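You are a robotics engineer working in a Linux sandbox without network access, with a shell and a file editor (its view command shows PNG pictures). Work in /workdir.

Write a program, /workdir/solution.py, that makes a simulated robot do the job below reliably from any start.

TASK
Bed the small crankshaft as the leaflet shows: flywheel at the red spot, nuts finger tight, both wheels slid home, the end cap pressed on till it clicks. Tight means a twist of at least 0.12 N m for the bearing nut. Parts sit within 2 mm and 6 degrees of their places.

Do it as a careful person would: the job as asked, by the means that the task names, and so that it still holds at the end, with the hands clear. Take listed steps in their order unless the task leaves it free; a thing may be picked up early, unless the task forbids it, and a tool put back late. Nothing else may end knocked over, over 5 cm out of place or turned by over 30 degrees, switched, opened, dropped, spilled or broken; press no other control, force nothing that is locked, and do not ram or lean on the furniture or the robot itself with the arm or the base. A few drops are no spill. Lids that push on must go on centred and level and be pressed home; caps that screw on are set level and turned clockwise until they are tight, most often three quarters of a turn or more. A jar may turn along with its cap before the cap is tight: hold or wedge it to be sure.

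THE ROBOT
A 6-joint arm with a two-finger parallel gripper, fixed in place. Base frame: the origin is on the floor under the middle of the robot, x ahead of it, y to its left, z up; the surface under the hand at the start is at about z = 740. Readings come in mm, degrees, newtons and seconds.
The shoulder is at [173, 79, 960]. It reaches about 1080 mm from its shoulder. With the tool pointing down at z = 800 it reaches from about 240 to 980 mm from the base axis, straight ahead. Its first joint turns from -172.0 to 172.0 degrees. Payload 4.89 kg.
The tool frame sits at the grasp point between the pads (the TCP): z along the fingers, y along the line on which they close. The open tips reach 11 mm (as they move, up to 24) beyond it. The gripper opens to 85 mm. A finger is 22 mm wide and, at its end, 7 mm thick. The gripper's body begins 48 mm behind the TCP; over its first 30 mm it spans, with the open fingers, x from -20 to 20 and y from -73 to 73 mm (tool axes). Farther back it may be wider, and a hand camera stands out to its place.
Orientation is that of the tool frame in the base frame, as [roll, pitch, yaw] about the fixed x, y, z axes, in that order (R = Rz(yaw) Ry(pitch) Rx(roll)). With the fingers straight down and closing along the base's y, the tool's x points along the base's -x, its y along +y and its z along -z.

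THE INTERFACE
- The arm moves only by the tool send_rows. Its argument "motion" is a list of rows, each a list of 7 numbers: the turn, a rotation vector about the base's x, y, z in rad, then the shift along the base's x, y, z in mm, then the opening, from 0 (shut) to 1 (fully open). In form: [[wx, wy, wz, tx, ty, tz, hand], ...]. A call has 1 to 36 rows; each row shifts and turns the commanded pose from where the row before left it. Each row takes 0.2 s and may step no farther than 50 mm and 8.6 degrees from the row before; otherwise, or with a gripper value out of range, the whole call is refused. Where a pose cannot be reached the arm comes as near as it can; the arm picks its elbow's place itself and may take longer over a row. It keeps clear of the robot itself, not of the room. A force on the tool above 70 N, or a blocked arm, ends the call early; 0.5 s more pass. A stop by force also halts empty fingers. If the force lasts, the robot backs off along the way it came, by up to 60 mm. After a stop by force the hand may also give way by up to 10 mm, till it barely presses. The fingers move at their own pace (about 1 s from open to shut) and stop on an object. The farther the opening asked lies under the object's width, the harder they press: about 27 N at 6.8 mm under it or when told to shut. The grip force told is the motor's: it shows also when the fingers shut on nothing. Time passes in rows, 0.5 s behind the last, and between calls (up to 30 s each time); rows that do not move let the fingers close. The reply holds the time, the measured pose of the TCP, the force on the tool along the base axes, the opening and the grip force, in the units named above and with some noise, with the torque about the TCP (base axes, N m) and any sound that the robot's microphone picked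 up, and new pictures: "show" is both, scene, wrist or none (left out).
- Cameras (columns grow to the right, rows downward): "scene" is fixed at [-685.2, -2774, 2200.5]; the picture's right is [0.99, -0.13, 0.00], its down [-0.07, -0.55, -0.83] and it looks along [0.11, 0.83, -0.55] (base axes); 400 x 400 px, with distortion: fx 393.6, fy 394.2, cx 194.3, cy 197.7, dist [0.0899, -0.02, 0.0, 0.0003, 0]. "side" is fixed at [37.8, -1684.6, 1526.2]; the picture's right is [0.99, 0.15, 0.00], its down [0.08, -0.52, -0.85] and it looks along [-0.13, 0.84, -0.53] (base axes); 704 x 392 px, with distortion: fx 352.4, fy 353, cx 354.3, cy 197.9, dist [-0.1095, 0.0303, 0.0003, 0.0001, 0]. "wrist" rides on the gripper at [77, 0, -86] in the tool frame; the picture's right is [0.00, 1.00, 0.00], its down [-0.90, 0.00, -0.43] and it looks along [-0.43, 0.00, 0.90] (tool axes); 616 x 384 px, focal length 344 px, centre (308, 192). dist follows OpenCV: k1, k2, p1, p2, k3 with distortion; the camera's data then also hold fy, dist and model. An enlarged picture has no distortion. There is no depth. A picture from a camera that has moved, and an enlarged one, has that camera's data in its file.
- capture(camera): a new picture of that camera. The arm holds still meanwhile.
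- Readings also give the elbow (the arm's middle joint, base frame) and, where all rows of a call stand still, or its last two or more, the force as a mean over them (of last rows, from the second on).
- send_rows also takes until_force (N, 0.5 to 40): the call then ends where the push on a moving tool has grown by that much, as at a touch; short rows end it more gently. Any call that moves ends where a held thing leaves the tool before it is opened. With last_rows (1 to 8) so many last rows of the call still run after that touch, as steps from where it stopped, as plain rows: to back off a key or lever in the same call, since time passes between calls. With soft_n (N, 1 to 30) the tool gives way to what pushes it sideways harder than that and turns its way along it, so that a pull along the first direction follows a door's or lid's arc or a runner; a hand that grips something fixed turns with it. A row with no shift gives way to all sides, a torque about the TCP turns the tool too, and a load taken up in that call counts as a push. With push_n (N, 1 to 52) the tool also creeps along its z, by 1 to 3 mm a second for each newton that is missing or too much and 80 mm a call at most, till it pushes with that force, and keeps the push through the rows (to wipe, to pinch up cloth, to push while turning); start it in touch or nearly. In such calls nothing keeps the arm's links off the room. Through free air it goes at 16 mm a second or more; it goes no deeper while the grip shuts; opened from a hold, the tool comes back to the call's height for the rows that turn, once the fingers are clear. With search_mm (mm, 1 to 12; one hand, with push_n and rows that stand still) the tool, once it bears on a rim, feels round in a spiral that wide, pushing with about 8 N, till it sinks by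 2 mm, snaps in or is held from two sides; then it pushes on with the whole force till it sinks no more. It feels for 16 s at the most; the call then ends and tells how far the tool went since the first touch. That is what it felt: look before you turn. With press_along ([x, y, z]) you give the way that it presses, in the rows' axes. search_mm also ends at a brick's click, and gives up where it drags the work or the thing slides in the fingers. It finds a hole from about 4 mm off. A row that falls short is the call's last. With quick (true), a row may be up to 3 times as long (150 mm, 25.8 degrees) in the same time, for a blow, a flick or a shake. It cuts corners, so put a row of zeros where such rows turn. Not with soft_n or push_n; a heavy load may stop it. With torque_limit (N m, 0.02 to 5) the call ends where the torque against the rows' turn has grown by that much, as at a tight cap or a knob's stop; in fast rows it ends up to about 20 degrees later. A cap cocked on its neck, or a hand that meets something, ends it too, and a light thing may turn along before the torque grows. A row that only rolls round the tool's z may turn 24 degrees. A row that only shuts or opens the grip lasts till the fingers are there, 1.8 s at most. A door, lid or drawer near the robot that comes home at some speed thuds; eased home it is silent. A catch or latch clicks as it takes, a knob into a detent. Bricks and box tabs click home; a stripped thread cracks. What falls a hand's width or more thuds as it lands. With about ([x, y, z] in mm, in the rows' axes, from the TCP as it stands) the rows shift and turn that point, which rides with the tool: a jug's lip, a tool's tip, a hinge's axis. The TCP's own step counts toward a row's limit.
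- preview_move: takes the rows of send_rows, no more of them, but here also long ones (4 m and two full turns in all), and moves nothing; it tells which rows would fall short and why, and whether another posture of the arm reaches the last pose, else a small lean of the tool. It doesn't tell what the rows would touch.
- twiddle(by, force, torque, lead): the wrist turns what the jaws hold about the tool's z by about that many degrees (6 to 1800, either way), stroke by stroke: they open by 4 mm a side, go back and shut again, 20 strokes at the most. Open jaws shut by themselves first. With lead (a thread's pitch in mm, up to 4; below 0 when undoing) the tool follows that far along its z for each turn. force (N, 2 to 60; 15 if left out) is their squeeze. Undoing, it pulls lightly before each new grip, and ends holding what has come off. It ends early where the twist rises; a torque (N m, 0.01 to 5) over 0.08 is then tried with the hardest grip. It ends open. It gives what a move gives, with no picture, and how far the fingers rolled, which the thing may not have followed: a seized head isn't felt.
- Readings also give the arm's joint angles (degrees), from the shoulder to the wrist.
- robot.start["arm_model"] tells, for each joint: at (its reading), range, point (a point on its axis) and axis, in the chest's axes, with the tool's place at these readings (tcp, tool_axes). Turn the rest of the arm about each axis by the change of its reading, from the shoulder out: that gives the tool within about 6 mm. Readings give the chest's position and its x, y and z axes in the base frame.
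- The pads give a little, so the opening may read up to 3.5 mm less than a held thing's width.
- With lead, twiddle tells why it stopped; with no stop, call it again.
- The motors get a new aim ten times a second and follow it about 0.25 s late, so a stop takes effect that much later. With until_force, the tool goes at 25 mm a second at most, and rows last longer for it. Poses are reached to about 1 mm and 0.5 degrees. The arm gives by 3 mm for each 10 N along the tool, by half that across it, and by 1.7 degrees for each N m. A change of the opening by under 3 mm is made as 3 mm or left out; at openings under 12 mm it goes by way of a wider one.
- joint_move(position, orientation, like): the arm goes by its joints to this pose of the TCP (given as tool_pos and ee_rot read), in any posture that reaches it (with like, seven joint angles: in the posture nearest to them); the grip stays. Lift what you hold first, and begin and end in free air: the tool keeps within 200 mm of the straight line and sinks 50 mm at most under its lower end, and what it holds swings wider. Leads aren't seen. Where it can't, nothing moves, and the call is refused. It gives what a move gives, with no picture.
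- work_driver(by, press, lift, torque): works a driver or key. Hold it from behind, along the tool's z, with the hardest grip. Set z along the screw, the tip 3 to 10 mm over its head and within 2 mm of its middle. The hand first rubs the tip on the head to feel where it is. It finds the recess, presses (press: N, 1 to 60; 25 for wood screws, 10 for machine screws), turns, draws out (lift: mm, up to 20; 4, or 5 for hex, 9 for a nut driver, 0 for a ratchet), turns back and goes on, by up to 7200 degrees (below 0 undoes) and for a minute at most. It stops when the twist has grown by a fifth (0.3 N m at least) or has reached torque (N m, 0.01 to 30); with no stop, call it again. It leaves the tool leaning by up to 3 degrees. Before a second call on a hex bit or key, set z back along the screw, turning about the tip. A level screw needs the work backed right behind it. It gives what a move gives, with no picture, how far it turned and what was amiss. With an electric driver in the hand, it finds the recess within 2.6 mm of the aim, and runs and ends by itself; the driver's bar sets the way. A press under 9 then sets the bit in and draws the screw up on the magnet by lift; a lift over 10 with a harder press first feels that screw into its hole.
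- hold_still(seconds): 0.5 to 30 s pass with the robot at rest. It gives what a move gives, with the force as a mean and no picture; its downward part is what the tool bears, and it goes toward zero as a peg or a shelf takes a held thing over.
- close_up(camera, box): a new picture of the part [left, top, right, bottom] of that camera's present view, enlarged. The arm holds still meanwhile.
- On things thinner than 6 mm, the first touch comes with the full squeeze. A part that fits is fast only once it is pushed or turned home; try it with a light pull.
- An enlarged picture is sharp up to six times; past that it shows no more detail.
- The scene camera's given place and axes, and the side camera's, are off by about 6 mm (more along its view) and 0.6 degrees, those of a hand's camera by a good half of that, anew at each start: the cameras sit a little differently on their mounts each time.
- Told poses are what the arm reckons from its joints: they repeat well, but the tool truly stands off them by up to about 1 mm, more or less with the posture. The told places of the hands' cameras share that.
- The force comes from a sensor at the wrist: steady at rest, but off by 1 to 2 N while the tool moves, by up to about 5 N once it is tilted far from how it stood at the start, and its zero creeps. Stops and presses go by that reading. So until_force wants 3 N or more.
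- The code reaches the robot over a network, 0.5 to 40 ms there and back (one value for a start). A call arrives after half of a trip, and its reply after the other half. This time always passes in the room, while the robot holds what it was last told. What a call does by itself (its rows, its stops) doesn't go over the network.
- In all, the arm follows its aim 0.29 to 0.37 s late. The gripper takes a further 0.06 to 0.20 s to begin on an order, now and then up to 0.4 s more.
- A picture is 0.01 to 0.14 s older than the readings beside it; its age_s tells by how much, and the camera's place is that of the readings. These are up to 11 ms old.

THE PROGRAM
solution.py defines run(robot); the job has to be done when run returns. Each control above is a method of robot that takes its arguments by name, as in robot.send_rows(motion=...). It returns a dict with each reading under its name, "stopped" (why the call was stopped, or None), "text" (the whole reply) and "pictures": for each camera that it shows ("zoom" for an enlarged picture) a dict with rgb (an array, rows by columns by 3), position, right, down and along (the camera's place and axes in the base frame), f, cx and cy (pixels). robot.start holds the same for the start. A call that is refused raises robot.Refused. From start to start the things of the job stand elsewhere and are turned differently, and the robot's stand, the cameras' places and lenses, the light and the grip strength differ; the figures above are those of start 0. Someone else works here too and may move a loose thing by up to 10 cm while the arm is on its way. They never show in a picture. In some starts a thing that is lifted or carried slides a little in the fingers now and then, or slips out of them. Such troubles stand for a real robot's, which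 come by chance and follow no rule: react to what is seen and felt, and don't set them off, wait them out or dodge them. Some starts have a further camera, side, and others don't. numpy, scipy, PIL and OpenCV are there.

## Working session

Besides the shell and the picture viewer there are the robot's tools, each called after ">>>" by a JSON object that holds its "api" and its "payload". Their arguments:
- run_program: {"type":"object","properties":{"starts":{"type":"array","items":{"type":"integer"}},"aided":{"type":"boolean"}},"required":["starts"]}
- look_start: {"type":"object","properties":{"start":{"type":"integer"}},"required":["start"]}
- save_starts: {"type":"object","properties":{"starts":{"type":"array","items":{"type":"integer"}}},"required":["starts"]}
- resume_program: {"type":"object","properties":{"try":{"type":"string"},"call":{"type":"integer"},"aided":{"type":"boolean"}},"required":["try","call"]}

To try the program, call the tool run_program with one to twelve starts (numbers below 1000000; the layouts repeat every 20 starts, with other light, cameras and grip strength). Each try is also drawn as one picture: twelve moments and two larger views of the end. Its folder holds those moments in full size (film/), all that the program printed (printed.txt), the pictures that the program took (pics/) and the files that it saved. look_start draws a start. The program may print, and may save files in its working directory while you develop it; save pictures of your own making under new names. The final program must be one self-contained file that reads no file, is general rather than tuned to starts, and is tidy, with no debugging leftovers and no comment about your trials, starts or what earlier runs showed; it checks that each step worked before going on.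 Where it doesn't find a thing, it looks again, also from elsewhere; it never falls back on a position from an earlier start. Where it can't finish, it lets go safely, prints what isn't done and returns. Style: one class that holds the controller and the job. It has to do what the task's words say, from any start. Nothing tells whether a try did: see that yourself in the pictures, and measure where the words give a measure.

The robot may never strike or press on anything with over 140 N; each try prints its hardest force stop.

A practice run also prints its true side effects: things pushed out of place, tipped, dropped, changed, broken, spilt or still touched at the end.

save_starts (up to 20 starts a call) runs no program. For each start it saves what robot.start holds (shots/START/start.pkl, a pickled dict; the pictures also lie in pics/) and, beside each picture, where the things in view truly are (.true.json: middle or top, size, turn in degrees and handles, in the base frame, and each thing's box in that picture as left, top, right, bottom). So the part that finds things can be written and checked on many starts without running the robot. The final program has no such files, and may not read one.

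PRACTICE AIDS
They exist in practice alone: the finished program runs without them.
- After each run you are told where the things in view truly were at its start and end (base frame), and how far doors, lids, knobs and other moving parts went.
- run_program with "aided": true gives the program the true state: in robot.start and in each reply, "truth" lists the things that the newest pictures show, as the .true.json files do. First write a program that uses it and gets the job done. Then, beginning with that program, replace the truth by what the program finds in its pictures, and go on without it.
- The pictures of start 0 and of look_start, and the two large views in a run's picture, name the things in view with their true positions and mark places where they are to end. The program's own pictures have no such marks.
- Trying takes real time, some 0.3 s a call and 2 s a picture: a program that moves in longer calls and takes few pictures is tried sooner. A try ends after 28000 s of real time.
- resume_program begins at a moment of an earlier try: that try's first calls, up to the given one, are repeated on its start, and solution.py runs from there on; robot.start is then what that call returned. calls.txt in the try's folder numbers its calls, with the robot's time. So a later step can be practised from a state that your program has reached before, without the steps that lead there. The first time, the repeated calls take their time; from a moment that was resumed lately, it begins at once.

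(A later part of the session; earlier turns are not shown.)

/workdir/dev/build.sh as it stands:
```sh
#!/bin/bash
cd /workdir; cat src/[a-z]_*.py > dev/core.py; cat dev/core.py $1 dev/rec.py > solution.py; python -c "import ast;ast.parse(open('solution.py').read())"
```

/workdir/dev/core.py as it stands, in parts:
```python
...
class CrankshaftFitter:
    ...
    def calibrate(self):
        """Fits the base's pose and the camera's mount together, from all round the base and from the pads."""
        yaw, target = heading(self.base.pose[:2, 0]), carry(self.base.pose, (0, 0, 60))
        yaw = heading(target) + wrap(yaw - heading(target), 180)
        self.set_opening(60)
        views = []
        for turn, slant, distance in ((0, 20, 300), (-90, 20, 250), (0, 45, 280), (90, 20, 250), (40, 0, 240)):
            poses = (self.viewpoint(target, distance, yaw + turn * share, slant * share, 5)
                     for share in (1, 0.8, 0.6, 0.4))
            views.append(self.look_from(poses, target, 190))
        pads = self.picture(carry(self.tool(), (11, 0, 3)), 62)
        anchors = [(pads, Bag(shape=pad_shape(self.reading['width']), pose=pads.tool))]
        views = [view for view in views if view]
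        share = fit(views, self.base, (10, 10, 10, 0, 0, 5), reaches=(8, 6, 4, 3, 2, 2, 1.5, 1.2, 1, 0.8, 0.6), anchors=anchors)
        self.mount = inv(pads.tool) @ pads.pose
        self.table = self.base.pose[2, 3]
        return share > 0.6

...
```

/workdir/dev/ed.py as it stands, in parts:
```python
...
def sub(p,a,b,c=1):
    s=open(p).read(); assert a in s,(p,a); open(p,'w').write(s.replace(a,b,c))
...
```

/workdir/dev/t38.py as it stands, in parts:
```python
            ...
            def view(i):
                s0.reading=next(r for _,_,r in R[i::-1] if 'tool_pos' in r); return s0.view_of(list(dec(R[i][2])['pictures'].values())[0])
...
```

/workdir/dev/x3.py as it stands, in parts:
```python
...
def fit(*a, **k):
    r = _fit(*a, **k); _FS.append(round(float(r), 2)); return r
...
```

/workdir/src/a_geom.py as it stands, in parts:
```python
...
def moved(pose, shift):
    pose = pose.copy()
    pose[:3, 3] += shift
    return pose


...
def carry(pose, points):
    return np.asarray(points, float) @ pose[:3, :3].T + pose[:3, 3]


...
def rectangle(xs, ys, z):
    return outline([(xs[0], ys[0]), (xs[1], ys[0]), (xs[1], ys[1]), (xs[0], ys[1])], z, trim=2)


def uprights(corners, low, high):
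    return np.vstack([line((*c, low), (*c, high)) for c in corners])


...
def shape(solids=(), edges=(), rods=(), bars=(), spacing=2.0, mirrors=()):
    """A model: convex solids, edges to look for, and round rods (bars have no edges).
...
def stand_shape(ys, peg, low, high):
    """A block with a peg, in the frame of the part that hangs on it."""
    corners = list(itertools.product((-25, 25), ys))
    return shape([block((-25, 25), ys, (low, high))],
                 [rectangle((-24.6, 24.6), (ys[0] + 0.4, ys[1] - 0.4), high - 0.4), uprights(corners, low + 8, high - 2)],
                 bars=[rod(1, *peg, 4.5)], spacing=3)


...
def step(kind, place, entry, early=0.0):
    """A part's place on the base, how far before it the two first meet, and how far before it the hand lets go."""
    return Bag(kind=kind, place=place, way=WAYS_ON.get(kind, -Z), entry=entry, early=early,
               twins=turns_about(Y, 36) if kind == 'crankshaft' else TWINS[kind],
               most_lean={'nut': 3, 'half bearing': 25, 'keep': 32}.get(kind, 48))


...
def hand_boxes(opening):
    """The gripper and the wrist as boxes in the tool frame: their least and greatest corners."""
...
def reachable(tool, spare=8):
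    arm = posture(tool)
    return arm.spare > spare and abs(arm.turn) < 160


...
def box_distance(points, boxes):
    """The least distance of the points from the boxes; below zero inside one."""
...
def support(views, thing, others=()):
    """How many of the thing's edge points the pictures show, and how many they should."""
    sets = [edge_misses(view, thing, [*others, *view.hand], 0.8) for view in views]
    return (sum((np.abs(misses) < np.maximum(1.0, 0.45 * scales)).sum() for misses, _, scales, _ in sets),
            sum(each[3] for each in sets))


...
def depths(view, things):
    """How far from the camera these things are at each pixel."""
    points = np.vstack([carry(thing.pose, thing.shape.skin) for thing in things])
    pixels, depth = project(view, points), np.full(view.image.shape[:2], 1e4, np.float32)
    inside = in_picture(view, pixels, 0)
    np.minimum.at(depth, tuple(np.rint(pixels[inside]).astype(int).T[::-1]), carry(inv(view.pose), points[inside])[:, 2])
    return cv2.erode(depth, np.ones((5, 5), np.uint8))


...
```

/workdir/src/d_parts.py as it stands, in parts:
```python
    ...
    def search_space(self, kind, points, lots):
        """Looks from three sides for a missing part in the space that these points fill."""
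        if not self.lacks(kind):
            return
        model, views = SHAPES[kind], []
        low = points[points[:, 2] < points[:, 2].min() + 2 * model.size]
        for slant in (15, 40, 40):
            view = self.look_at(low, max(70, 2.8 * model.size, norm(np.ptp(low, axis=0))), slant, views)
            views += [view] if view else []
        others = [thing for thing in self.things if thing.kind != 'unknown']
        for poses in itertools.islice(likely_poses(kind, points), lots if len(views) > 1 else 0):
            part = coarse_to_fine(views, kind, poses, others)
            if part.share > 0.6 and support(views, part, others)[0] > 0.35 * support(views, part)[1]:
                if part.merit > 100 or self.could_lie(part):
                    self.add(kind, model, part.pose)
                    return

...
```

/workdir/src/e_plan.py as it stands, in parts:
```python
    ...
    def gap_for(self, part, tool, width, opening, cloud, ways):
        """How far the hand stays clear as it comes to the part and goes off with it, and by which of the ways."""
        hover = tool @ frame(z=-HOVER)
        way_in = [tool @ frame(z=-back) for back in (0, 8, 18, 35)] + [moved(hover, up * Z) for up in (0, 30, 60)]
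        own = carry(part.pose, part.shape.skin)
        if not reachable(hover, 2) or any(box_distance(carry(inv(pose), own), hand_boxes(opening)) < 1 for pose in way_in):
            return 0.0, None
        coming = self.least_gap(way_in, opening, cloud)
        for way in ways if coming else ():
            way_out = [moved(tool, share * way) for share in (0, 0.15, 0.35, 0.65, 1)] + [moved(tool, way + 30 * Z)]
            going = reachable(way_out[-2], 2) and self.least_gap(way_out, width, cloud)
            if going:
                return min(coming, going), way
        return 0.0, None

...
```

```bash
cd /workdir; cat src/f_work.py; cat dev/ed.py; cat dev/t48.py
```

```text
    # ---- taking and letting go

    def still_there(self, part):
        """Looks for the part from where the hand is, and corrects its pose."""
        view = self.picture(part.pose[:3, 3], np.clip(2.6 * part.shape.size, 70, 190))
        others = [thing for thing in self.things if thing is not part]
        if part.stand:
            model = WAITING_SHAPES[part.kind]
            both = Bag(shape=joined(model, part.stand.shape), pose=part.pose)
            fit([view], both, (1.5, 1.5, 0.3, 0, 0, 0.5), [thing for thing in others if thing is not part.stand],
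                (2, 1.2, 0.8, 0.8))
            along = np.abs(both.pose[:3, 1])
            seen = best_fit([view], model, [both.pose], 0.2 + np.r_[along, 0, 0, 0], others, (1.2, 0.8))
        else:
            turned = [placed(frame(yaw=yaw) @ part.pose, part.pose[:3, 3]) for yaw in range(-16, 17, 4)]
            swept = [pose for _, pose in sweep([view], part.shape, turned, 12, 1)[:2]]
            seen, shifted = (best_fit([view], part.shape, poses, (1.5, 1.5, 0.3, 0, 0, 3), others)
                             for poses in ([part.pose], swept))
            seen = shifted if shifted.share > seen.share + 0.08 else seen
        if seen.share > 0.55:
            part.pose = seen.pose
        return seen.share > 0.55

    def take(self, grip):
        """Tries to pick the part up."""
        part, planned = grip.part, grip.part.pose @ inv(grip.in_hand)
        self.set_opening(grip.opening)
        self.failed.append(planned)
        part.tries += 1
        if part.tries < 5 and not self.travel(planned @ frame(z=-HOVER)):
            return
        if part.tries == 5 or not self.still_there(part):
            self.lose(part, part.pose[:3, 3])
            return
        tool = part.pose @ inv(grip.in_hand)
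        if norm(way_between(planned, tool, None)) > min(4, grip.gap + 1):
            self.failed.pop()
            return
        self.reach(tool @ frame(z=-32), 0.8)
        if self.move(tool, step=5, settle=2, until_force=8):
            self.set_opening(0)
            if -4 < self.reading['width'] - grip.width < 3.2:
                off = (inv(self.tool()) @ part.pose - grip.in_hand)[:3, 3] * (1, 0, 1)
                part.in_hand, part.width, self.held = moved(grip.in_hand, off), grip.width, part
                may_be_caught = not part.stand and box_round(part, part.pose)[0, 0, 2] > self.table + 3
                self.shift(grip.way_out, step=12, **({'until_force': 25} if may_be_caught else {}))
                part.stand, part.way_off, part.tries = None, None, 0
                self.failed.pop()
                return
            self.set_opening(grip.opening)
        self.move(tool @ frame(z=-HOVER))
        if not self.still_there(part):
            self.lose(part, part.pose[:3, 3])

    def let_go(self, way=-Z):
        """Takes the push along that way off the part, opens, and draws the hand back."""
        part, self.held = self.held, None
        pushed = (self.aim - self.tool())[:3, 3] @ way
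        if pushed > 1:
            self.shift(-pushed * way, settle=1)
        part.pose = self.tool() @ part.in_hand
        self.set_opening(part.width + RELEASE)
        self.move(self.aim @ frame(z=-45), step=15)

    def see_held(self):
        """Finds how far the part has slid down in the fingers, or swung round between them."""
        part, model, tool = self.held, HELD_SHAPES[self.held.kind], self.tool()
        pose, pivot = tool @ part.in_hand, frame(z=tip_length(part.width) - 5)
        view = self.picture(pose[:3, 3], np.clip(2.8 * part.shape.size, 55, 150))
        aside = unit(np.cross(tool[:3, 1], Z))
        down = np.cross(aside, tool[:3, 1])
        swings = (0,) if part.kind == 'nut' else range(-30, 31, 3)
        swung = [tool @ pivot @ frame(pitch=swing) @ inv(pivot) @ part.in_hand for swing in swings]
        guesses = (sweep([view], model, swung, 10, 0.5, (down,))[:3]
                   + sweep([view], model, [pose], 10, 0.5, (down,))
                   + sweep([view], model, swung, 8, 1, (down, aside))[:2])
        options = []
        for guess in [pose] + [guess for _, guess in guesses]:
            seen = best_fit([view], model, [guess], (0.3, 0.2, 1, 0.1, 0.4, 0.1), (), (1.5, 1.2, 0.8, 0.6),
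                            np.c_[aside, tool[:3, 1], down])
            slide = (seen.pose - pose)[:3, 3]
            doubt = (min(0.09, 0.02 * norm(turn_between(pose, seen.pose))) + min(0.12, 0.04 * abs(slide @ aside))
                     + 0.005 * norm(slide))
            options.append((seen.share - doubt, seen.pose))
        part.in_hand = inv(tool) @ max(options, key=lambda option: option[0])[1]

    def put_aside(self, berth_for):
        """Puts the part in the hand down on a free spot, at the tool pose that berth_for gives."""
        part = self.held
        self.travel(self.raised(self.aim, self.table + 120))
        if not self.held:
            return
        self.see_held()
        tool = berth_for(part.in_hand, part.width, slack=1)
        if tool is None or not self.travel(moved(tool, 15 * Z)):
            self.set_down()
        elif self.held:
            self.move(moved(tool, -1.2 * Z), step=3, settle=1, until_force=5)
            if self.held:
                self.let_go()
                part.pose = at_rest(part.kind, tool @ part.in_hand, self.table)

    def set_down(self):
        """Lowers whatever is in the hand onto a free spot, just as it hangs, and lets it go."""
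        part = self.held
        for spot, cloud in self.open_spots(part) if part else ():
            tool = moved(self.aim, spot - carry(self.aim, part.in_hand[:3, 3]))
            tool = moved(tool, Z * (self.table + 12 - lowest(tool, self.bulk())))
            if reachable(tool) and self.room(tool, self.bulk(), cloud) > 5 and self.travel(tool) and self.held:
                self.shift(-25 * Z, step=2.5, settle=1, until_force=5)
                if self.held:
                    self.let_go()
                    self.lose(part, spot)
            if not self.held:
                return

    def fetch(self, step):
        """Gets a part for the step into the hand, held so that it can go to its place."""
        searches, dead_ends, dice = 0, 0, np.random.default_rng(0)
        for _ in range(20):
            if self.astray is not None:
                point, self.astray = self.astray, None
                self.find_again(step, point, quickly=not searches and not dead_ends)
                searches += 1
            grip, berth_for = self.plan(step) or self.plan(step, dice) or (None, None)
            if grip:
                self.take(grip)
                if self.held and berth_for:
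                    self.put_aside(berth_for)
                if self.held:
                    return
            elif dead_ends < 3:
                dead_ends += 1
                self.astray = self.base.pose[:3, 3]
                for part in self.loose(step.kind):
                    self.lose(part, part.pose[:3, 3])
            else:
                break
        raise RuntimeError(f'no {step.kind} could be found and picked up')

    # ---- putting on

    def way_on(self, step):
        return self.base.pose[:3, :3] @ step.way

    def base_in_view(self, view):
        """The base's pose as this picture shows it, which takes up the arm's error hereabouts."""
        others = [thing for thing in self.things if thing.fitted]
        others += [Bag(shape=self.held.shape, pose=view.tool @ self.held.in_hand)] if self.held else []
        seen = best_fit([view], self.base.shape, [self.base.pose], (0.6, 0.6, 0.4, 0, 0, 0.1), others)
        return seen.pose if seen.share > 0.5 else self.base.pose

    def play_of_keep(self, view, place):
        """How far the keep sits off this place on its studs."""
        others = [thing for thing in self.things if thing.fitted and thing.kind != 'keep']
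        others += [self.base, Bag(shape=self.held.shape, pose=view.tool @ self.held.in_hand)]
        seen = best_fit([view], SHAPES['keep'], [place], (0.6, 0.6, 0, 0, 0, 0.5), others)
        return (seen.pose - place)[:3, 3] * (seen.share > 0.5)

    def offer(self, step):
        """Brings the part before its place and looks; gives the tool pose at which it is on, if there is one."""
        part, place = self.held, carry(self.base.pose, step.place[:3, 3])
        cloud = self.cloud(place, 400)
        tool = self.berth_on_base(step, part.in_hand, part.width, self.base.pose, cloud, slack=1)
        if tool is None or not self.travel(moved(tool, -(step.entry - step.early + 16) * self.way_on(step))):
            return None
        if not self.held:
            return None
        self.see_held()
        view = self.picture(place, 150)
        base_pose = self.base_in_view(view)
        if step.kind == 'oiler':
            base_pose = moved(base_pose, self.play_of_keep(view, base_pose @ moved(step.place, -10 * Z)))
        cloud = carry(base_pose @ inv(self.base.pose), cloud)
        return self.berth_on_base(step, part.in_hand, part.width, base_pose, cloud, slack=1)

    def slide_on(self, step, tool):
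        """Brings the part to the tool pose along the step's way, and feels about where it catches.

        An oiler would tip over if it were dragged, so it is lifted and tried a little to each side instead.
        """
        way, entry, slender = self.way_on(step), step.entry - step.early, step.kind == 'oiler'
        start, enough = moved(tool, -(entry + 3) * way), 1.5 if step.kind == 'pinion' else 3.5

        def short():
            return (tool - self.tool())[:3, 3] @ way

        for attempt in range(7 if slender else 3):
            if slender or not attempt:
                self.reach(moved(start, frame(yaw=60 * attempt)[:3, 0] * bool(attempt)), 0.3, 10)
            else:
                self.send([[0.0] * 6 + [self.opening / 85]] * 5, push_n=6 + 8 * attempt, press_along=way.tolist(),
                          search_mm=3)
                self.aim = self.tool()
                self.mind_the_grip(self.aim)
            if self.held and short() >= enough:
                self.shift((short() + (1.5 if step.early else 5)) * way, step=2.5, settle=2, until_force=10)
            if not self.held or slender and short() < -2.5:
                break
            if short() < enough:
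                return True
        self.shift(min(0, short() - entry - 16) * way, step=5)
        return False

    def tighten(self, step, part):
        """Runs the nut down its stud; tells by how much it is then short of its seat, or None if it has gone."""
        self.held = None
        for _ in range(2):
            for _ in range(6):
                self.reading = self.robot.twiddle(by=1800, force=15, torque=NUT_TORQUE, lead=NUT_PITCH)
                if self.reading['stopped']:
                    break
            tight = 'torque asked' in str(self.reading['stopped'])
            round_nut = self.aim = self.tool()
            self.opening = self.reading['width']
            self.shift(45 * Z, step=15)
            short = self.inspect(step, part)
            if tight and (short is None or short < 2.5):
                return 0.0
            if short is None or short > 6 and not tight:
                return short
            if self.travel(moved(round_nut, 30 * Z)):
                self.move(round_nut, step=5, until_force=8)
        self.shift(45 * Z, step=15)
        raise RuntimeError('a nut would not run down tight')

    def clicked(self):
        return 'snap' in self.heard or 'click' in self.heard

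    def press_cap(self, way):
        """Presses the cap on, a little harder each time, till it clicks."""
        for _ in range(16):
            if self.clicked() or -np.array(self.reading['ft_force']) @ way > 50:
                break
            self.shift(2 * way, settle=2)

    def push_home(self, step, force):
        """Pushes a wheel or the cap along the shaft, with a fingertip on either side of the shaft's end."""
        way, half = self.way_on(step), -(SHAPES[step.kind].corners @ step.way).min()
        self.set_opening({'flywheel': 16, 'pinion': 14, 'end cap': 4}[step.kind])
        tool = frame(*step.place[:3, 3] - (half + 10.5) * step.way, heading(step.way), -15) @ DOWN
        start = moved(self.base.pose @ tool @ frame(z=5 - tip_length(self.opening)), -17 * way)
        if self.travel(start):
            self.shift((21 + force / 2) * way, step=2.5, settle=2, until_force=force)
            if step.kind == 'end cap':
                self.press_cap(way)
            self.move(start)

    def inspect(self, step, part):
        """Looks at the part on the base, and tells by how much it is short of its place; None if it is not there.

        Unless it is seen to be home, it is looked at from three sides, of which two have to agree.
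        """
        upright, way = step.way[2] != 0, self.way_on(step)
        turns = {'nut': turns_about(Z, 60)[:10], 'crankshaft': turns_about(Y, 36)}.get(step.kind, [frame()])
        spread = np.r_[0.3 + 2 * np.abs(step.way), 1, 4 if step.kind == 'crankshaft' else 1, 3 if upright else 1]
        others = [thing for thing in self.things if thing is not part]
        home, views, sights = self.base.pose @ step.place, [], []
        part.pose = home
        for slant in (45, 30, 15) if upright else (5, 35, 20):
            view = self.look_at(carry(home, part.shape.skin), 120, slant, views)
            if view:
                views.append(view)
                place = self.base_in_view(view) @ step.place
                poses = [moved(place, -short * way) @ turn for short in np.arange(-1, step.entry, 1.5) for turn in turns]
                poses = [pose for _, pose in sweep([view], part.shape, poses, 0.5, 0.5)[:3]]
                seen = best_fit([view], part.shape, poses, spread, others, axes=place)
                if seen.share > 0.55:
                    sights.append(((place - seen.pose)[:3, 3] @ way, seen.pose))
                    if sights[-1][0] < 1.3:
                        break
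        if not sights:
            return None
        short, pose = sorted(sights, key=lambda sight: sight[0])[(len(sights) - 1) // 2]
        if short >= 2 and sum(abs(other - short) < 1.5 for other, _ in sights) < 2:
            return None
        part.pose = moved(placed(pose, home[:3, 3]), -short * way)
        return short

    def release(self, step, part):
        """Lets the part go and pushes it home if need be; tells by how much it is short, or None if it has gone."""
        if step.kind == 'end cap':
            self.press_cap(self.way_on(step))
        if self.held:
            self.let_go(self.way_on(step))
        if step.kind == 'flywheel':
            self.push_home(step, 8)
        short = self.inspect(step, part)
        for force in (12, 20, 30) if step.kind in WAYS_ON else ():
            if short is not None and (short > 1.3 or step.kind == 'end cap' and not self.clicked()):
                self.push_home(step, force)
                short = self.inspect(step, part)
        return short

    def seat(self, step):
        """Finishes the step once the part is on, and checks it; tells whether the part is home."""
        part = self.held
        short = self.tighten(step, part) if step.kind == 'nut' else self.release(step, part)
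        if short is None:
            self.lose(part, part.pose[:3, 3])
        else:
            part.fitted, part.way_off = short < 2, -self.way_on(step)
        return part.fitted

    def install(self, step):
        """Fetches a part and puts it in its place; tries again, with a new grip if need be, where that fails."""
        misses = 0
        for _ in range(12):
            if not self.held:
                self.fetch(step)
                misses = 0
            self.heard = ''
            tool = self.offer(step)
            if tool is not None and self.slide_on(step, tool):
                if self.seat(step):
                    return
            elif self.held:
                misses += 1
                if tool is None or misses > 1:
                    self.put_aside(self.table_berths(step, self.held, 0, 62))
        raise RuntimeError(f'the {step.kind} would not go on')

    # ---- the whole job

    def get_ready(self):
        """Finds the base, and maps everything round it."""
        for _ in range(3):
            self.mount, self.things = self.told_mount, []
            self.base = self.find_base()
            self.things.append(self.base)
            if self.calibrate():
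                break
        else:
            raise RuntimeError('the base could not be measured')
        self.first_views = self.survey_views()
        self.map_fixtures(self.first_views)
        self.map_parts(self.first_views)
        self.first_parts = [Bag(**vars(thing)) for thing in self.things if thing.kind in (*TWINS, 'unknown')]

    def work(self):
        """Does the job, or as much of it as can be done, and ends with the hand empty and clear."""
        done = 0
        try:
            self.get_ready()
            for each in STEPS:
                self.install(each)
                done += 1
            print('The crankshaft is bedded, with all parts on.')
        except (RuntimeError, self.robot.Refused) as trouble:
            left = Counter(each.kind for each in STEPS[done:])
            print(f'Stopped: {trouble}. Not fitted:', ', '.join(f'{count} x {kind}' for kind, count in left.items()))
        self.set_down()
        self.travel(self.raised(self.aim, self.table + 300))


def run(robot):
    CrankshaftFitter(robot).work()
import os; os.chdir('/workdir')
def sub(p,a,b,c=1):
    s=open(p).read(); assert a in s,(p,a); open(p,'w').write(s.replace(a,b,c))
def between(p,a,b,new):
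    s=open(p).read(); i=s.index(a); j=s.index(b,i) if b else len(s); open(p,'w').write(s[:i]+new+s[j:])
A,B,C,D,E,F=['src/'+n+'.py' for n in 'a_geom b_arm c_map d_parts e_plan f_work'.split()]
exec(open('rp.py').read())
ims=[]
for run,n,p6 in (('028_start128',466,(105.9,-46.9,50.2,3.8,-39,78.9)),('025_start9',412,(106,48,49,-48,0,1)),('025_start12',432,(-15,15,90,-74,-29,77)),('028_start128',515,(131.6,10,9.8,148.9,1.1,178.9))):
    s=loadstate(run,n); V=allviews(s,s.f.R[:n+1]); ks=sorted(V)[-3:]; views=[V[k] for k in ks]
    B=s.base.pose; Bi=inv(B); others=[t for t in s.things if t.kind!='unknown']
    for t in others:
        if not hasattr(t.shape,'mirrors') or t.shape.mirrors is False: t.shape.mirrors=()
    t=best_fit(views,SHAPES['nut'],[B@frame(*p6)],(1,1,1,4,4,4),others); print(run,show(Bi@t.pose),t.merit,t.share,[support([v],t,others) for v in views])
    ims+=[crop(draw(v,[t],others),v,t) for v in views]
sheet(ims,'a.png',6)
```

```bash
cd /workdir/dev; cat > e60.py <<'EOF'
exec(open('ed.py').read())
sub(D,"""            if part.share > 0.6 and support(views, part, others)[0] > 0.35 * support(views, part)[1]:
""","""            found = sorted(support([view], part, others)[0] for view in views)
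            if part.share > 0.6 and found[-2] > 5 and sum(found) > 0.35 * support(views, part)[1]:
""")
sub(F,"except (RuntimeError, self.robot.Refused) as trouble:","except Exception as trouble:")
EOF
python e60.py; cd ..; cat dev/x3.py; cat dev/rec.py; awk 'length>120{print FILENAME": "FNR": "length}' src/*.py; bash dev/build.sh dev/x3.py; cd dev; python t48.py
```

```text
_log = open('log.txt', 'w')
import warnings; warnings.simplefilter('ignore')
def _show(T): return np.r_[T[:3,3], Rotation.from_matrix(T[:3,:3]).as_euler('xyz', degrees=True)[::-1]].round(1).tolist()
def _L(s, *a): print(f"[{s.robot._n}]", *a, file=_log, flush=True)
_SH = []; _bf = best_fit; _fit = fit; _FS = []
def best_fit(*a, **k):
    r = _bf(*a, **k); _SH.append(round(float(r.share), 2)); return r
def fit(*a, **k):
    r = _fit(*a, **k); _FS.append(round(float(r), 2)); return r
def _wrap(name):
    f = getattr(CrankshaftFitter, name)
    def g(s, *a, **k):
        before = s.held.in_hand.copy() if s.held else None
        p0 = a[0].pose.copy() if name == 'still_there' else None
        old = list(s.things); n0 = s.robot._n; h0 = len(_SH); f0 = len(_FS)
        if name == 'install' and a[0] is STEPS[0]: _pk.dump([Bag(**{**vars(v), 'maps': None}) for v in s.first_views], open('first.pk', 'wb'))
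        if name in ('install', 'find_again'): _pk.dump({k: v for k, v in s.__dict__.items() if k not in ('robot', 'reading', 'send', 'first_views')}, open(f'state{n0}.pk', 'wb'))
        r = f(s, *a, **k)
        if name in ('base_in', 'calibrate', 'find_upright'): _L(s, 'SH', name, r is not None, sorted(_FS[f0:])[::-1][:3]); return r
        if name in ('still_there', 'inspect', 'see_held', 'play_of_keep'): _L(s, 'SH', name, (a[-1].kind if name in ('still_there', 'inspect') else s.held.kind).replace(' ', '_'), _SH[h0:])
        B = inv(s.base.pose)
        if name == 'plan': _L(s, '== plan', a[0].kind, r and (_show(B @ r[0].part.pose), 'cost %.1f' % r[0].cost, 'in_hand', _show(r[0].in_hand), r[0].opening), 'ASIDE' if r and r[1] else '', 'DICE' if len(a) > 1 else '')
        elif name == 'still_there': _L(s, name, r, _show(inv(p0) @ a[0].pose))
        elif name == 'see_held': _L(s, name, (s.held.in_hand - before)[:3,3].round(1), turn_between(before, s.held.in_hand).round(1), 'w', s.reading['width'])
        elif name == 'base_in_view': _L(s, name, _show(B @ r)[:4])
        elif name == 'slide_on': _L(s, name, r, 'off', (B[:3,:3] @ (s.tool() - a[1])[:3,3]).round(1), 'F', (B[:3,:3] @ s.reading['ft_force']).round(0), 'calls', s.robot._n - n0, str(s.reading['stopped'])[:50])
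        elif name == 'inspect': _L(s, name, r if r is None else 'short %.1f' % r, _show(B @ a[1].pose))
        elif name == 'lose': _L(s, '!! lose', a[0].kind, carry(B, a[1]).round(), 'DROP' if before is not None else 'not held')
        elif name == 'novelties': _L(s, name, [(carry(B, p.mean(0)).round().tolist(), len(p)) for p in r])
        elif name in ('remap', 'map_parts', 'search_space', 'search_table'): _L(s, name, [(t.kind[:4], _show(B @ t.pose)) for t in s.things if not any(t is o for o in old)])
        elif name == 'install': pass
        elif name == 'play_of_keep': _L(s, name, (B[:3,:3] @ r).round(2))
        elif name == 'offer': _L(s, name, r is not None and _show(B @ r))
        else: _L(s, name, r, str(s.reading['stopped'] or '')[:40], s.heard[-12:], _show(B @ s.tool())[:3])
        return r
    setattr(CrankshaftFitter, name, g)
for _n in 'base_in calibrate find_upright play_of_keep install find_again plan still_there take see_held base_in_view offer slide_on tighten push_home press_cap inspect put_aside set_down map_parts search_space search_table novelties lose'.split():
    if hasattr(CrankshaftFitter, _n): _wrap(_n)


def _report(s):
    t = open('log.txt').read()
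    print('drops', t.count('DROP'), 'moved', t.count('not held'), 'plans', t.count('== plan'), 'offerF', t.count('offer False'), 'slideF', t.count('slide_on False'))
    _pk.dump((s.mount, [(t.kind, t.pose, None, t.shape.solids) for t in s.things]), open('map.pk', 'wb'))
    if 'truth' in s.robot.start and s.base:
        s.look_from(s.viewpoint(carry(s.base.pose, (0, 0, 60)), 380, heading(s.base.pose[:2, 3]), k) for k in (20, 35, 5))


def run(robot):
    s = CrankshaftFitter(robot)
    try: s.work()
    finally: _report(s)


# ---- development recorder
import pickle as _pk, io as _io, traceback as _tb
class _Rec:
    def __init__(s, robot):
        s._r = robot; s.start = robot.start; s.Refused = robot.Refused; s._f = open('rec.pkl', 'wb'); s._n = 0; s._log = []
        s._dump('start', {}, robot.start)
    def _dump(s, name, kw, r):
        r = dict(r); s._log.append((name, kw, {'truth': r.get('truth', [])}))
        r['pictures'] = {k: {**p, 'rgb': cv2.imencode('.png', p['rgb'])[1].tobytes()} for k, p in (r.get('pictures') or {}).items() if k in ('wrist', 'zoom')}
        _pk.dump((name, kw, r), s._f); s._f.flush()
    def __getattr__(s, name):
        def call(**kw):
            r = getattr(s._r, name)(**kw); s._n += 1; s._dump(name, kw, r); return r
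        return call
_run = run
def run(robot):
    try: _run(_Rec(robot))
    except Exception: print('CRASH', _tb.format_exc()[-1500:])
src/a_geom.py: 285: 122
src/a_geom.py: 783: 121
src/b_arm.py: 216: 128
src/e_plan.py: 66: 123
src/f_work.py: 266: 121
028_start128 [105.9  -46.98  50.14   4.17 -39.21  78.27] 11.299999999999999 0.71875 [(np.int64(23), 32), (np.int64(0), 0), (np.int64(0), 0)]
025_start9 [106.41  48.16  49.02 -48.02   0.08   0.74] 76.0 1.0 [(np.int64(0), 0), (np.int64(38), 38), (np.int64(38), 38)]
025_start12 [-14.69  15.12  90.16 -73.37 -28.48  76.93] 4.399999999999999 0.625 [(np.int64(20), 32), (np.int64(0), 0), (np.int64(0), 0)]
028_start128 [131.59  10.02   9.76 148.89   1.14 178.91] 109.4 0.9824561403508771 [(np.int64(37), 38), (np.int64(38), 38), (np.int64(37), 38)]Traceback (most recent call last):
  File "/workdir/dev/t48.py", line 10, in <module>
    sheet(ims,'a.png',6)
    ~~~~~^^^^^^^^^^^^^^^
  File "<string>", line 39, in sheet
    return _nx.concatenate(arrs, 1, dtype=dtype, casting=casting)
           ~~~~~~~~~~~~~~~^^^^^^^^^^^^^^^^^^^^^^^^^^^^^^^^^^^^^^^
ValueError: all the input array dimensions except for the concatenation axis must match exactly, but along dimension 0, the array at index 0 has size 220 and the array at index 1 has size 166
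```

```bash
cd /workdir/dev; cat > e61.py <<'EOF'
exec(open('ed.py').read())
sub(A,"""                 [rectangle((-24.6, 24.6), (ys[0] + 0.4, ys[1] - 0.4), high - 0.4), uprights(corners, low + 8, high - 2)],
""","""                 [rectangle((-24.6, 24.6), (ys[0] + 0.4, ys[1] - 0.4), high - 0.4),
                  uprights(corners, low + 8, high - 2)],
""")
sub(A,"""    np.minimum.at(depth, tuple(np.rint(pixels[inside]).astype(int).T[::-1]), carry(inv(view.pose), points[inside])[:, 2])
""","""    columns, rows = np.rint(pixels[inside]).astype(int).T
    np.minimum.at(depth, (rows, columns), carry(inv(view.pose), points[inside])[:, 2])
""")
sub(B,"""        share = fit(views, self.base, (10, 10, 10, 0, 0, 5), reaches=(8, 6, 4, 3, 2, 2, 1.5, 1.2, 1, 0.8, 0.6), anchors=anchors)
""","""        share = fit(views, self.base, (10, 10, 10, 0, 0, 5), reaches=(8, 6, 4, 3, 2, 2, 1.5, 1.2, 1, 0.8, 0.6),
                    anchors=anchors)
""")
sub(E,"""        own = carry(part.pose, part.shape.skin)
        if not reachable(hover, 2) or any(box_distance(carry(inv(pose), own), hand_boxes(opening)) < 1 for pose in way_in):
""","""        own, boxes = carry(part.pose, part.shape.skin), hand_boxes(opening)
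        if not reachable(hover, 2) or any(box_distance(carry(inv(pose), own), boxes) < 1 for pose in way_in):
""")
sub(F,"""                poses = [moved(place, -short * way) @ turn for short in np.arange(-1, step.entry, 1.5) for turn in turns]
""","""                poses = [moved(place, -short * way) @ turn
                         for short in np.arange(-1, step.entry, 1.5) for turn in turns]
""")
EOF
python e61.py; cd ..; awk 'length>120{print FILENAME": "FNR": "length}' src/*.py; bash dev/build.sh dev/x3.py; rm -rf /tmp/src_029; cp -r src /tmp/src_029
```

```text
(no output)
```

>>> {"api": "run_program", "payload": {"starts": [149,169,132,133,134,135,136,137,138,139,144,145]}}

```text
start 149: the program ran to its end; ended at 1581 s after 519 calls; force stops 0; side effects: none; picture: runs/029_start149/film.png
truly, at the start (base frame, mm): small crankshaft middle [592.0, -511.0, 774.0], turned 135.0 degrees; half bearing middle [888.0, -317.0, 749.0], turned 86.0 degrees; half bearing middle [734.0, -367.0, 749.0], turned -119.0 degrees; bearing keep middle [833.0, -81.0, 745.0], turned -129.0 degrees; half bearing middle [801.0, -228.0, 749.0], turned 179.0 degrees; half bearing middle [563.0, -255.0, 749.0], turned -135.0 degrees; bearing keep middle [857.0, -150.0, 745.0], turned 62.0 degrees; wick oiler middle [501.0, -337.0, 754.0], turned -18.0 degrees; flywheel middle [354.0, -587.0, 801.0], turned 45.0 degrees; road pinion middle [830.0, -287.0, 784.0], turned -135.0 degrees; bearing nut middle [606.0, -579.0, 745.0], turned -46.0 degrees
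truly, at the end (base frame, mm): small crankshaft middle [505.0, -426.0, 805.0], turned 135.0 degrees; half bearing middle [474.0, -460.0, 806.0], turned 45.0 degrees; half bearing middle [544.0, -388.0, 824.0], turned -135.0 degrees; bearing keep middle [474.0, -460.0, 838.0], turned 135.0 degrees; wick oiler middle [474.0, -460.0, 848.0], turned 176.0 degrees; half bearing middle [545.0, -389.0, 806.0], turned 45.0 degrees; half bearing middle [473.0, -460.0, 824.0], turned -135.0 degrees; bearing keep middle [545.0, -389.0, 838.0], turned -45.0 degrees; wick oiler middle [545.0, -389.0, 848.0], turned -17.0 degrees; flywheel middle [452.0, -481.0, 814.0], turned 30.0 degrees; road pinion middle [565.0, -368.0, 814.0], turned 135.0 degrees; bearing nut middle [455.0, -441.0, 848.0], turned 7.0 degrees; bearing nut middle [564.0, -408.0, 848.0], turned 8.0 degrees; bearing nut middle [493.0, -479.0, 848.0], turned -61.0 degrees; bearing nut middle [525.0, -370.0, 848.0], turned -61.0 degrees; leaflet middle [749.0, -664.0, 873.0], turned -135.0 degrees
The crankshaft is bedded, with all parts on.
drops 1 moved 1 plans 21 offerF 1 slideF 0

start 169: the program ran to its end; ended at 1427 s after 471 calls; force stops 0; side effects: none; picture: runs/029_start169/film.png
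truly, at the start (base frame, mm): small crankshaft middle [592.0, -511.0, 774.0], turned 135.0 degrees; half bearing middle [888.0, -317.0, 749.0], turned 86.0 degrees; half bearing middle [734.0, -367.0, 749.0], turned -119.0 degrees; bearing keep middle [833.0, -81.0, 745.0], turned -129.0 degrees; wick oiler middle [496.0, -242.0, 754.0], turned -169.0 degrees; half bearing middle [801.0, -228.0, 749.0], turned 179.0 degrees; half bearing middle [563.0, -255.0, 749.0], turned -135.0 degrees; bearing keep middle [857.0, -150.0, 745.0], turned 62.0 degrees; wick oiler middle [501.0, -337.0, 754.0], turned -18.0 degrees; flywheel middle [354.0, -587.0, 801.0], turned 45.0 degrees; road pinion middle [830.0, -287.0, 784.0], turned -135.0 degrees; bearing nut middle [710.0, -482.0, 745.0], turned 39.0 degrees; bearing nut middle [664.0, -387.0, 745.0], turned 26.0 degrees; end cap middle [454.0, -670.0, 784.0], turned 45.0 degrees
truly, at the end (base frame, mm): small crankshaft middle [505.0, -426.0, 805.0], turned 135.0 degrees; half bearing middle [473.0, -460.0, 806.0], turned 45.0 degrees; half bearing middle [473.0, -460.0, 824.0], turned -135.0 degrees; bearing keep middle [473.0, -460.0, 838.0], turned 135.0 degrees; wick oiler middle [473.0, -460.0, 848.0], turned 176.0 degrees; half bearing middle [544.0, -388.0, 806.0], turned -135.0 degrees; half bearing middle [544.0, -388.0, 824.0], turned -135.0 degrees; bearing keep middle [545.0, -389.0, 838.0], turned -45.0 degrees; wick oiler middle [545.0, -389.0, 848.0], turned -17.0 degrees; flywheel middle [452.0, -481.0, 814.0], turned 30.0 degrees; road pinion middle [565.0, -368.0, 814.0], turned 135.0 degrees; bearing nut middle [455.0, -441.0, 848.0], turned -129.0 degrees; bearing nut middle [564.0, -408.0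, 848.0], turned 6.0 degrees; bearing nut middle [493.0, -479.0, 848.0], turned -61.0 degrees; bearing nut middle [525.0, -370.0, 848.0], turned -61.0 degrees; end cap middle [436.0, -498.0, 814.0], turned 134.0 degrees
The crankshaft is bedded, with all parts on.
drops 0 moved 1 plans 19 offerF 0 slideF 0

start 132: the program ran to its end; ended at 1306 s after 433 calls; force stops 0; side effects: none; picture: runs/029_start132/film.png
truly, at the start (base frame, mm): 
truly, at the end (base frame, mm): small crankshaft middle [434.0, -497.0, 805.0], turned 135.0 degrees; half bearing middle [403.0, -531.0, 806.0], turned 45.0 degrees; half bearing middle [403.0, -530.0, 824.0], turned -135.0 degrees; bearing keep middle [403.0, -531.0, 838.0], turned -45.0 degrees; wick oiler middle [403.0, -530.0, 848.0], turned 178.0 degrees; half bearing middle [474.0, -459.0, 806.0], turned 45.0 degrees; half bearing middle [474.0, -459.0, 824.0], turned -135.0 degrees; bearing keep middle [474.0, -460.0, 838.0], turned -45.0 degrees; wick oiler middle [474.0, -459.0, 848.0], turned 121.0 degrees; flywheel middle [382.0, -552.0, 814.0], turned 31.0 degrees; road pinion middle [494.0, -439.0, 814.0], turned -86.0 degrees; bearing nut middle [493.0, -479.0, 848.0], turned -175.0 degrees; bearing nut middle [384.0, -511.0, 848.0], turned -174.0 degrees; bearing nut middle [422.0, -549.0, 848.0], turned 177.0 degrees; bearing nut middle [455.0, -441.0, 848.0], turned 119.0 degrees; end cap middle [365.0, -568.0, 814.0], turned 133.0 degrees
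The crankshaft is bedded, with all parts on.
drops 0 moved 0 plans 16 offerF 0 slideF 0

start 133: the program ran to its end; ended at 1648 s after 575 calls; force stops 0; side effects: none; picture: runs/029_start133/film.png
truly, at the start (base frame, mm): small crankshaft middle [730.0, -293.0, 774.0], turned -180.0 degrees; half bearing middle [495.0, -370.0, 749.0], turned -89.0 degrees; half bearing middle [575.0, -78.0, 749.0], turned -123.0 degrees; bearing keep middle [430.0, -274.0, 745.0], turned 152.0 degrees; wick oiler middle [539.0, 132.0, 754.0], turned -144.0 degrees; half bearing middle [671.0, -107.0, 749.0], turned 109.0 degrees; half bearing middle [734.0, -47.0, 749.0], turned -61.0 degrees; bearing keep middle [756.0, 105.0, 745.0], turned 0.0 degrees; wick oiler middle [608.0, -159.0, 754.0], turned 142.0 degrees; flywheel middle [615.0, -514.0, 801.0], turned 90.0 degrees; bearing nut middle [807.0, -232.0, 745.0], turned -116.0 degrees; bearing nut middle [815.0, -288.0, 745.0], turned -146.0 degrees; bearing nut middle [777.0, -459.0, 745.0], turned -135.0 degrees; bearing nut middle [729.0, -520.0, 745.0], turned -78.0 degrees; end cap middle [745.0, -502.0, 784.0], turned 90.0 degrees
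truly, at the end (base frame, mm): small crankshaft middle [608.0, -294.0, 805.0], turned 180.0 degrees; half bearing middle [610.0, -340.0, 806.0], turned -90.0 degrees; half bearing middle [610.0, -340.0, 824.0], turned -90.0 degrees; bearing keep middle [611.0, -340.0, 838.0], turned -180.0 degrees; wick oiler middle [610.0, -340.0, 848.0], turned 171.0 degrees; half bearing middle [610.0, -239.0, 806.0], turned 90.0 degrees; half bearing middle [610.0, -239.0, 824.0], turned -90.0 degrees; bearing keep middle [610.0, -239.0, 838.0], turned 0.0 degrees; wick oiler middle [610.0, -239.0, 848.0], turned -157.0 degrees; flywheel middle [610.0, -370.0, 814.0], turned 70.0 degrees; road pinion middle [610.0, -211.0, 814.0], turned -170.0 degrees; bearing nut middle [583.0, -340.0, 848.0], turned -127.0 degrees; bearing nut middle [637.0, -240.0, 848.0], turned -127.0 degrees; bearing nut middle [637.0, -340.0, 848.0], turned -75.0 degrees; bearing nut middle [583.0, -240.0, 848.0], turned -15.0 degrees; end cap middle [610.0, -393.0, 814.0], turned 1.0 degrees
The crankshaft is bedded, with all parts on.
drops 2 moved 1 plans 24 offerF 2 slideF 0

start 134: the program ran to its end; ended at 1380 s after 487 calls; force stops 0; side effects: none; picture: runs/029_start134/film.png
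truly, at the start (base frame, mm): 
truly, at the end (base frame, mm): small crankshaft middle [609.0, -244.0, 805.0], turned 180.0 degrees; half bearing middle [610.0, -290.0, 806.0], turned -90.0 degrees; half bearing middle [610.0, -290.0, 824.0], turned -90.0 degrees; bearing keep middle [610.0, -289.0, 838.0], turned -180.0 degrees; wick oiler middle [610.0, -190.0, 848.0], turned 141.0 degrees; half bearing middle [610.0, -189.0, 806.0], turned 90.0 degrees; half bearing middle [610.0, -189.0, 824.0], turned -90.0 degrees; bearing keep middle [610.0, -190.0, 838.0], turned -180.0 degrees; wick oiler middle [610.0, -289.0, 848.0], turned -71.0 degrees; flywheel middle [610.0, -320.0, 814.0], turned 65.0 degrees; road pinion middle [610.0, -161.0, 814.0], turned -177.0 degrees; bearing nut middle [583.0, -290.0, 848.0], turned 174.0 degrees; bearing nut middle [583.0, -190.0, 848.0], turned 47.0 degrees; bearing nut middle [637.0, -190.0, 848.0], turned -64.0 degrees; bearing nut middle [637.0, -290.0, 848.0], turned 108.0 degrees; leaflet middle [946.0, -266.0, 873.0], turned -93.0 degrees
The crankshaft is bedded, with all parts on.
drops 1 moved 1 plans 18 offerF 1 slideF 0

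start 135: the program ran to its end; ended at 1284 s after 423 calls; force stops 0; side effects: none; picture: runs/029_start135/film.png
truly, at the start (base frame, mm): 
truly, at the end (base frame, mm): small crankshaft middle [608.0, -194.0, 805.0], turned 180.0 degrees; half bearing middle [610.0, -139.0, 806.0], turned -90.0 degrees; half bearing middle [610.0, -240.0, 824.0], turned -90.0 degrees; bearing keep middle [610.0, -240.0, 838.0], turned 180.0 degrees; wick oiler middle [610.0, -140.0, 848.0], turned 5.0 degrees; half bearing middle [610.0, -240.0, 806.0], turned -90.0 degrees; half bearing middle [610.0, -139.0, 824.0], turned -90.0 degrees; bearing keep middle [610.0, -140.0, 838.0], turned 0.0 degrees; wick oiler middle [610.0, -240.0, 848.0], turned -169.0 degrees; flywheel middle [610.0, -270.0, 814.0], turned 77.0 degrees; road pinion middle [610.0, -110.0, 814.0], turned -161.0 degrees; bearing nut middle [583.0, -240.0, 848.0], turned 113.0 degrees; bearing nut middle [637.0, -140.0, 848.0], turned -127.0 degrees; bearing nut middle [637.0, -240.0, 848.0], turned -76.0 degrees; bearing nut middle [583.0, -140.0, 848.0], turned -136.0 degrees; end cap middle [610.0, -293.0, 814.0], turned 176.0 degrees
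The crankshaft is bedded, with all parts on.
drops 0 moved 0 plans 16 offerF 0 slideF 0

start 136: the program ran to its end; ended at 1441 s after 545 calls; force stops 0; side effects: none; picture: runs/029_start136/film.png
truly, at the start (base frame, mm): small crankshaft middle [730.0, 7.0, 774.0], turned -180.0 degrees; half bearing middle [684.0, -43.0, 749.0], turned 177.0 degrees; half bearing middle [655.0, 182.0, 749.0], turned -115.0 degrees; bearing keep middle [804.0, 364.0, 745.0], turned 79.0 degrees; wick oiler middle [752.0, 279.0, 754.0], turned 125.0 degrees; half bearing middle [612.0, 416.0, 749.0], turned 65.0 degrees; half bearing middle [714.0, 229.0, 749.0], turned -113.0 degrees; bearing keep middle [705.0, 358.0, 745.0], turned 84.0 degrees; wick oiler middle [533.0, 265.0, 754.0], turned -112.0 degrees; flywheel middle [615.0, -214.0, 801.0], turned 90.0 degrees; road pinion middle [740.0, 335.0, 784.0], turned -90.0 degrees; bearing nut middle [802.0, 114.0, 745.0], turned 10.0 degrees; bearing nut middle [793.0, 16.0, 745.0], turned -99.0 degrees; bearing nut middle [796.0, -46.0, 745.0], turned -87.0 degrees; end cap middle [745.0, -202.0, 784.0], turned 90.0 degrees
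truly, at the end (base frame, mm): small crankshaft middle [608.0, 6.0, 805.0], turned 180.0 degrees; half bearing middle [610.0, 61.0, 806.0], turned -90.0 degrees; half bearing middle [610.0, -40.0, 824.0], turned -90.0 degrees; bearing keep middle [610.0, -40.0, 838.0], turned 0.0 degrees; wick oiler middle [610.0, 60.0, 848.0], turned -160.0 degrees; half bearing middle [610.0, -40.0, 806.0], turned 90.0 degrees; half bearing middle [610.0, 61.0, 824.0], turned -90.0 degrees; bearing keep middle [610.0, 60.0, 838.0], turned 0.0 degrees; wick oiler middle [610.0, -39.0, 848.0], turned -141.0 degrees; flywheel middle [610.0, -70.0, 814.0], turned 76.0 degrees; road pinion middle [610.0, 89.0, 814.0], turned -180.0 degrees; bearing nut middle [637.0, -40.0, 848.0], turned -15.0 degrees; bearing nut middle [583.0, -40.0, 848.0], turned -127.0 degrees; bearing nut middle [637.0, 60.0, 848.0], turned -126.0 degrees; bearing nut middle [583.0, 60.0, 848.0], turned 45.0 degrees; leaflet middle [950.0, -11.0, 873.0], turned -88.0 degrees
The crankshaft is bedded, with all parts on.
drops 0 moved 1 plans 20 offerF 0 slideF 2

start 137: the program ran to its end; ended at 1371 s after 446 calls; force stops 0; side effects: none; picture: runs/029_start137/film.png
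truly, at the start (base frame, mm): small crankshaft middle [680.0, -93.0, 774.0], turned 180.0 degrees; half bearing middle [424.0, -119.0, 749.0], turned 13.0 degrees; half bearing middle [484.0, 111.0, 749.0], turned -96.0 degrees; bearing keep middle [587.0, 313.0, 745.0], turned 5.0 degrees; half bearing middle [796.0, 200.0, 749.0], turned -98.0 degrees; half bearing middle [503.0, 164.0, 749.0], turned -86.0 degrees; bearing keep middle [736.0, 103.0, 745.0], turned -68.0 degrees; wick oiler middle [746.0, 177.0, 754.0], turned -52.0 degrees; flywheel middle [565.0, -314.0, 801.0], turned 90.0 degrees; road pinion middle [690.0, 235.0, 784.0], turned -90.0 degrees; bearing nut middle [737.0, 25.0, 745.0], turned -122.0 degrees; bearing nut middle [741.0, -79.0, 745.0], turned -39.0 degrees; bearing nut middle [662.0, -218.0, 745.0], turned -176.0 degrees; end cap middle [695.0, -302.0, 784.0], turned 90.0 degrees; leaflet middle [891.0, -93.0, 873.0], turned -90.0 degrees
truly, at the end (base frame, mm): small crankshaft middle [558.0, -94.0, 805.0], turned 180.0 degrees; half bearing middle [560.0, -140.0, 806.0], turned 90.0 degrees; half bearing middle [560.0, -140.0, 824.0], turned -90.0 degrees; bearing keep middle [560.0, -140.0, 838.0], turned 0.0 degrees; wick oiler middle [560.0, -140.0, 848.0], turned -12.0 degrees; half bearing middle [560.0, -40.0, 806.0], turned -90.0 degrees; half bearing middle [560.0, -40.0, 824.0], turned -90.0 degrees; bearing keep middle [560.0, -40.0, 838.0], turned 0.0 degrees; wick oiler middle [560.0, -40.0, 848.0], turned -67.0 degrees; flywheel middle [560.0, -170.0, 814.0], turned 68.0 degrees; road pinion middle [560.0, -11.0, 814.0], turned -180.0 degrees; bearing nut middle [587.0, -140.0, 848.0], turned -135.0 degrees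; bearing nut middle [587.0, -40.0, 848.0], turned -67.0 degrees; bearing nut middle [533.0, -140.0, 848.0], turned 174.0 degrees; bearing nut middle [533.0, -40.0, 848.0], turned 105.0 degrees; leaflet middle [891.0, -93.0, 873.0], turned -90.0 degrees
The crankshaft is bedded, with all parts on.
drops 0 moved 0 plans 17 offerF 0 slideF 0

start 138: the program ran to its end; ended at 1272 s after 418 calls; force stops 0; side effects: none; picture: runs/029_start138/film.png
truly, at the start (base frame, mm): 
truly, at the end (base frame, mm): small crankshaft middle [558.0, -94.0, 805.0], turned 180.0 degrees; half bearing middle [560.0, -140.0, 806.0], turned 90.0 degrees; half bearing middle [560.0, -39.0, 824.0], turned -90.0 degrees; bearing keep middle [560.0, -40.0, 838.0], turned 0.0 degrees; wick oiler middle [560.0, -140.0, 848.0], turned -53.0 degrees; half bearing middle [560.0, -39.0, 806.0], turned -90.0 degrees; half bearing middle [560.0, -140.0, 824.0], turned -90.0 degrees; bearing keep middle [560.0, -140.0, 838.0], turned -180.0 degrees; wick oiler middle [559.0, -40.0, 848.0], turned 107.0 degrees; flywheel middle [560.0, -170.0, 814.0], turned 67.0 degrees; road pinion middle [560.0, -11.0, 814.0], turned -1.0 degrees; bearing nut middle [587.0, -140.0, 848.0], turned -138.0 degrees; bearing nut middle [587.0, -40.0, 848.0], turned 51.0 degrees; bearing nut middle [533.0, -140.0, 848.0], turned -68.0 degrees; bearing nut middle [533.0, -40.0, 848.0], turned -76.0 degrees; end cap middle [560.0, -193.0, 814.0], turned 1.0 degrees
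The crankshaft is bedded, with all parts on.
drops 0 moved 0 plans 16 offerF 0 slideF 0

start 139: the program ran to its end; ended at 1306 s after 423 calls; force stops 0; side effects: none; picture: runs/029_start139/film.png
truly, at the start (base frame, mm): 
truly, at the end (base frame, mm): small crankshaft middle [658.0, -94.0, 805.0], turned -180.0 degrees; half bearing middle [660.0, -140.0, 806.0], turned -90.0 degrees; half bearing middle [660.0, -39.0, 824.0], turned -90.0 degrees; bearing keep middle [660.0, -140.0, 838.0], turned -180.0 degrees; wick oiler middle [660.0, -139.0, 848.0], turned -4.0 degrees; half bearing middle [660.0, -39.0, 806.0], turned -90.0 degrees; half bearing middle [660.0, -140.0, 824.0], turned -90.0 degrees; bearing keep middle [660.0, -40.0, 838.0], turned -180.0 degrees; wick oiler middle [660.0, -40.0, 848.0], turned -141.0 degrees; flywheel middle [660.0, -170.0, 814.0], turned 155.0 degrees; road pinion middle [660.0, -10.0, 814.0], turned -172.0 degrees; bearing nut middle [633.0, -140.0, 848.0], turned 56.0 degrees; bearing nut middle [687.0, -140.0, 848.0], turned -132.0 degrees; bearing nut middle [687.0, -40.0, 848.0], turned -4.0 degrees; bearing nut middle [633.0, -40.0, 848.0], turned -133.0 degrees; leaflet middle [997.0, -98.0, 873.0], turned -92.0 degrees
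The crankshaft is bedded, with all parts on.
drops 0 moved 0 plans 16 offerF 0 slideF 0

start 144: the program ran to its end; ended at 1391 s after 447 calls; force stops 0; side effects: none; picture: runs/029_start144/film.png
truly, at the start (base frame, mm): 
truly, at the end (base frame, mm): small crankshaft middle [608.0, -94.0, 805.0], turned 180.0 degrees; half bearing middle [610.0, -140.0, 806.0], turned -90.0 degrees; half bearing middle [610.0, -140.0, 824.0], turned -90.0 degrees; bearing keep middle [610.0, -140.0, 838.0], turned 180.0 degrees; wick oiler middle [610.0, -40.0, 848.0], turned 156.0 degrees; half bearing middle [610.0, -39.0, 806.0], turned 90.0 degrees; half bearing middle [610.0, -39.0, 824.0], turned -90.0 degrees; bearing keep middle [610.0, -40.0, 838.0], turned -1.0 degrees; wick oiler middle [610.0, -140.0, 848.0], turned 96.0 degrees; flywheel middle [610.0, -170.0, 814.0], turned 52.0 degrees; road pinion middle [610.0, -11.0, 814.0], turned -177.0 degrees; bearing nut middle [583.0, -140.0, 848.0], turned 53.0 degrees; bearing nut middle [637.0, -40.0, 848.0], turned 173.0 degrees; bearing nut middle [583.0, -40.0, 848.0], turned -35.0 degrees; bearing nut middle [637.0, -140.0, 848.0], turned 45.0 degrees; end cap middle [610.0, -193.0, 814.0], turned 173.0 degrees
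The crankshaft is bedded, with all parts on.
drops 0 moved 0 plans 18 offerF 0 slideF 0

start 145: the program ran to its end; ended at 974 s after 362 calls; force stops 0; side effects: none; picture: runs/029_start145/film.png
truly, at the start (base frame, mm): 
truly, at the end (base frame, mm): small crankshaft middle [658.0, -93.0, 805.0], turned -180.0 degrees; half bearing middle [660.0, -40.0, 806.0], turned -90.0 degrees; half bearing middle [660.0, -40.0, 824.0], turned -90.0 degrees; bearing keep middle [660.0, -40.0, 838.0], turned 0.0 degrees; half bearing middle [660.0, -140.0, 806.0], turned 90.0 degrees; half bearing middle [660.0, -140.0, 824.0], turned -90.0 degrees; bearing keep middle [660.0, -140.0, 838.0], turned -180.0 degrees; flywheel middle [665.0, -315.0, 801.0], turned -180.0 degrees; bearing nut middle [687.0, -40.0, 849.0], turned 101.0 degrees; bearing nut middle [633.0, -140.0, 848.0], turned 112.0 degrees; bearing nut middle [752.0, -248.0, 745.0], turned 50.0 degrees; end cap middle [795.0, -302.0, 784.0], turned 90.0 degrees; leaflet middle [997.0, -145.0, 873.0], turned -90.0 degrees
Stopped: a nut would not run down tight. Not fitted: 3 x nut, 2 x oiler, 1 x flywheel, 1 x end cap, 1 x pinion
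drops 2 moved 1 plans 13 offerF 0 slideF 0
```

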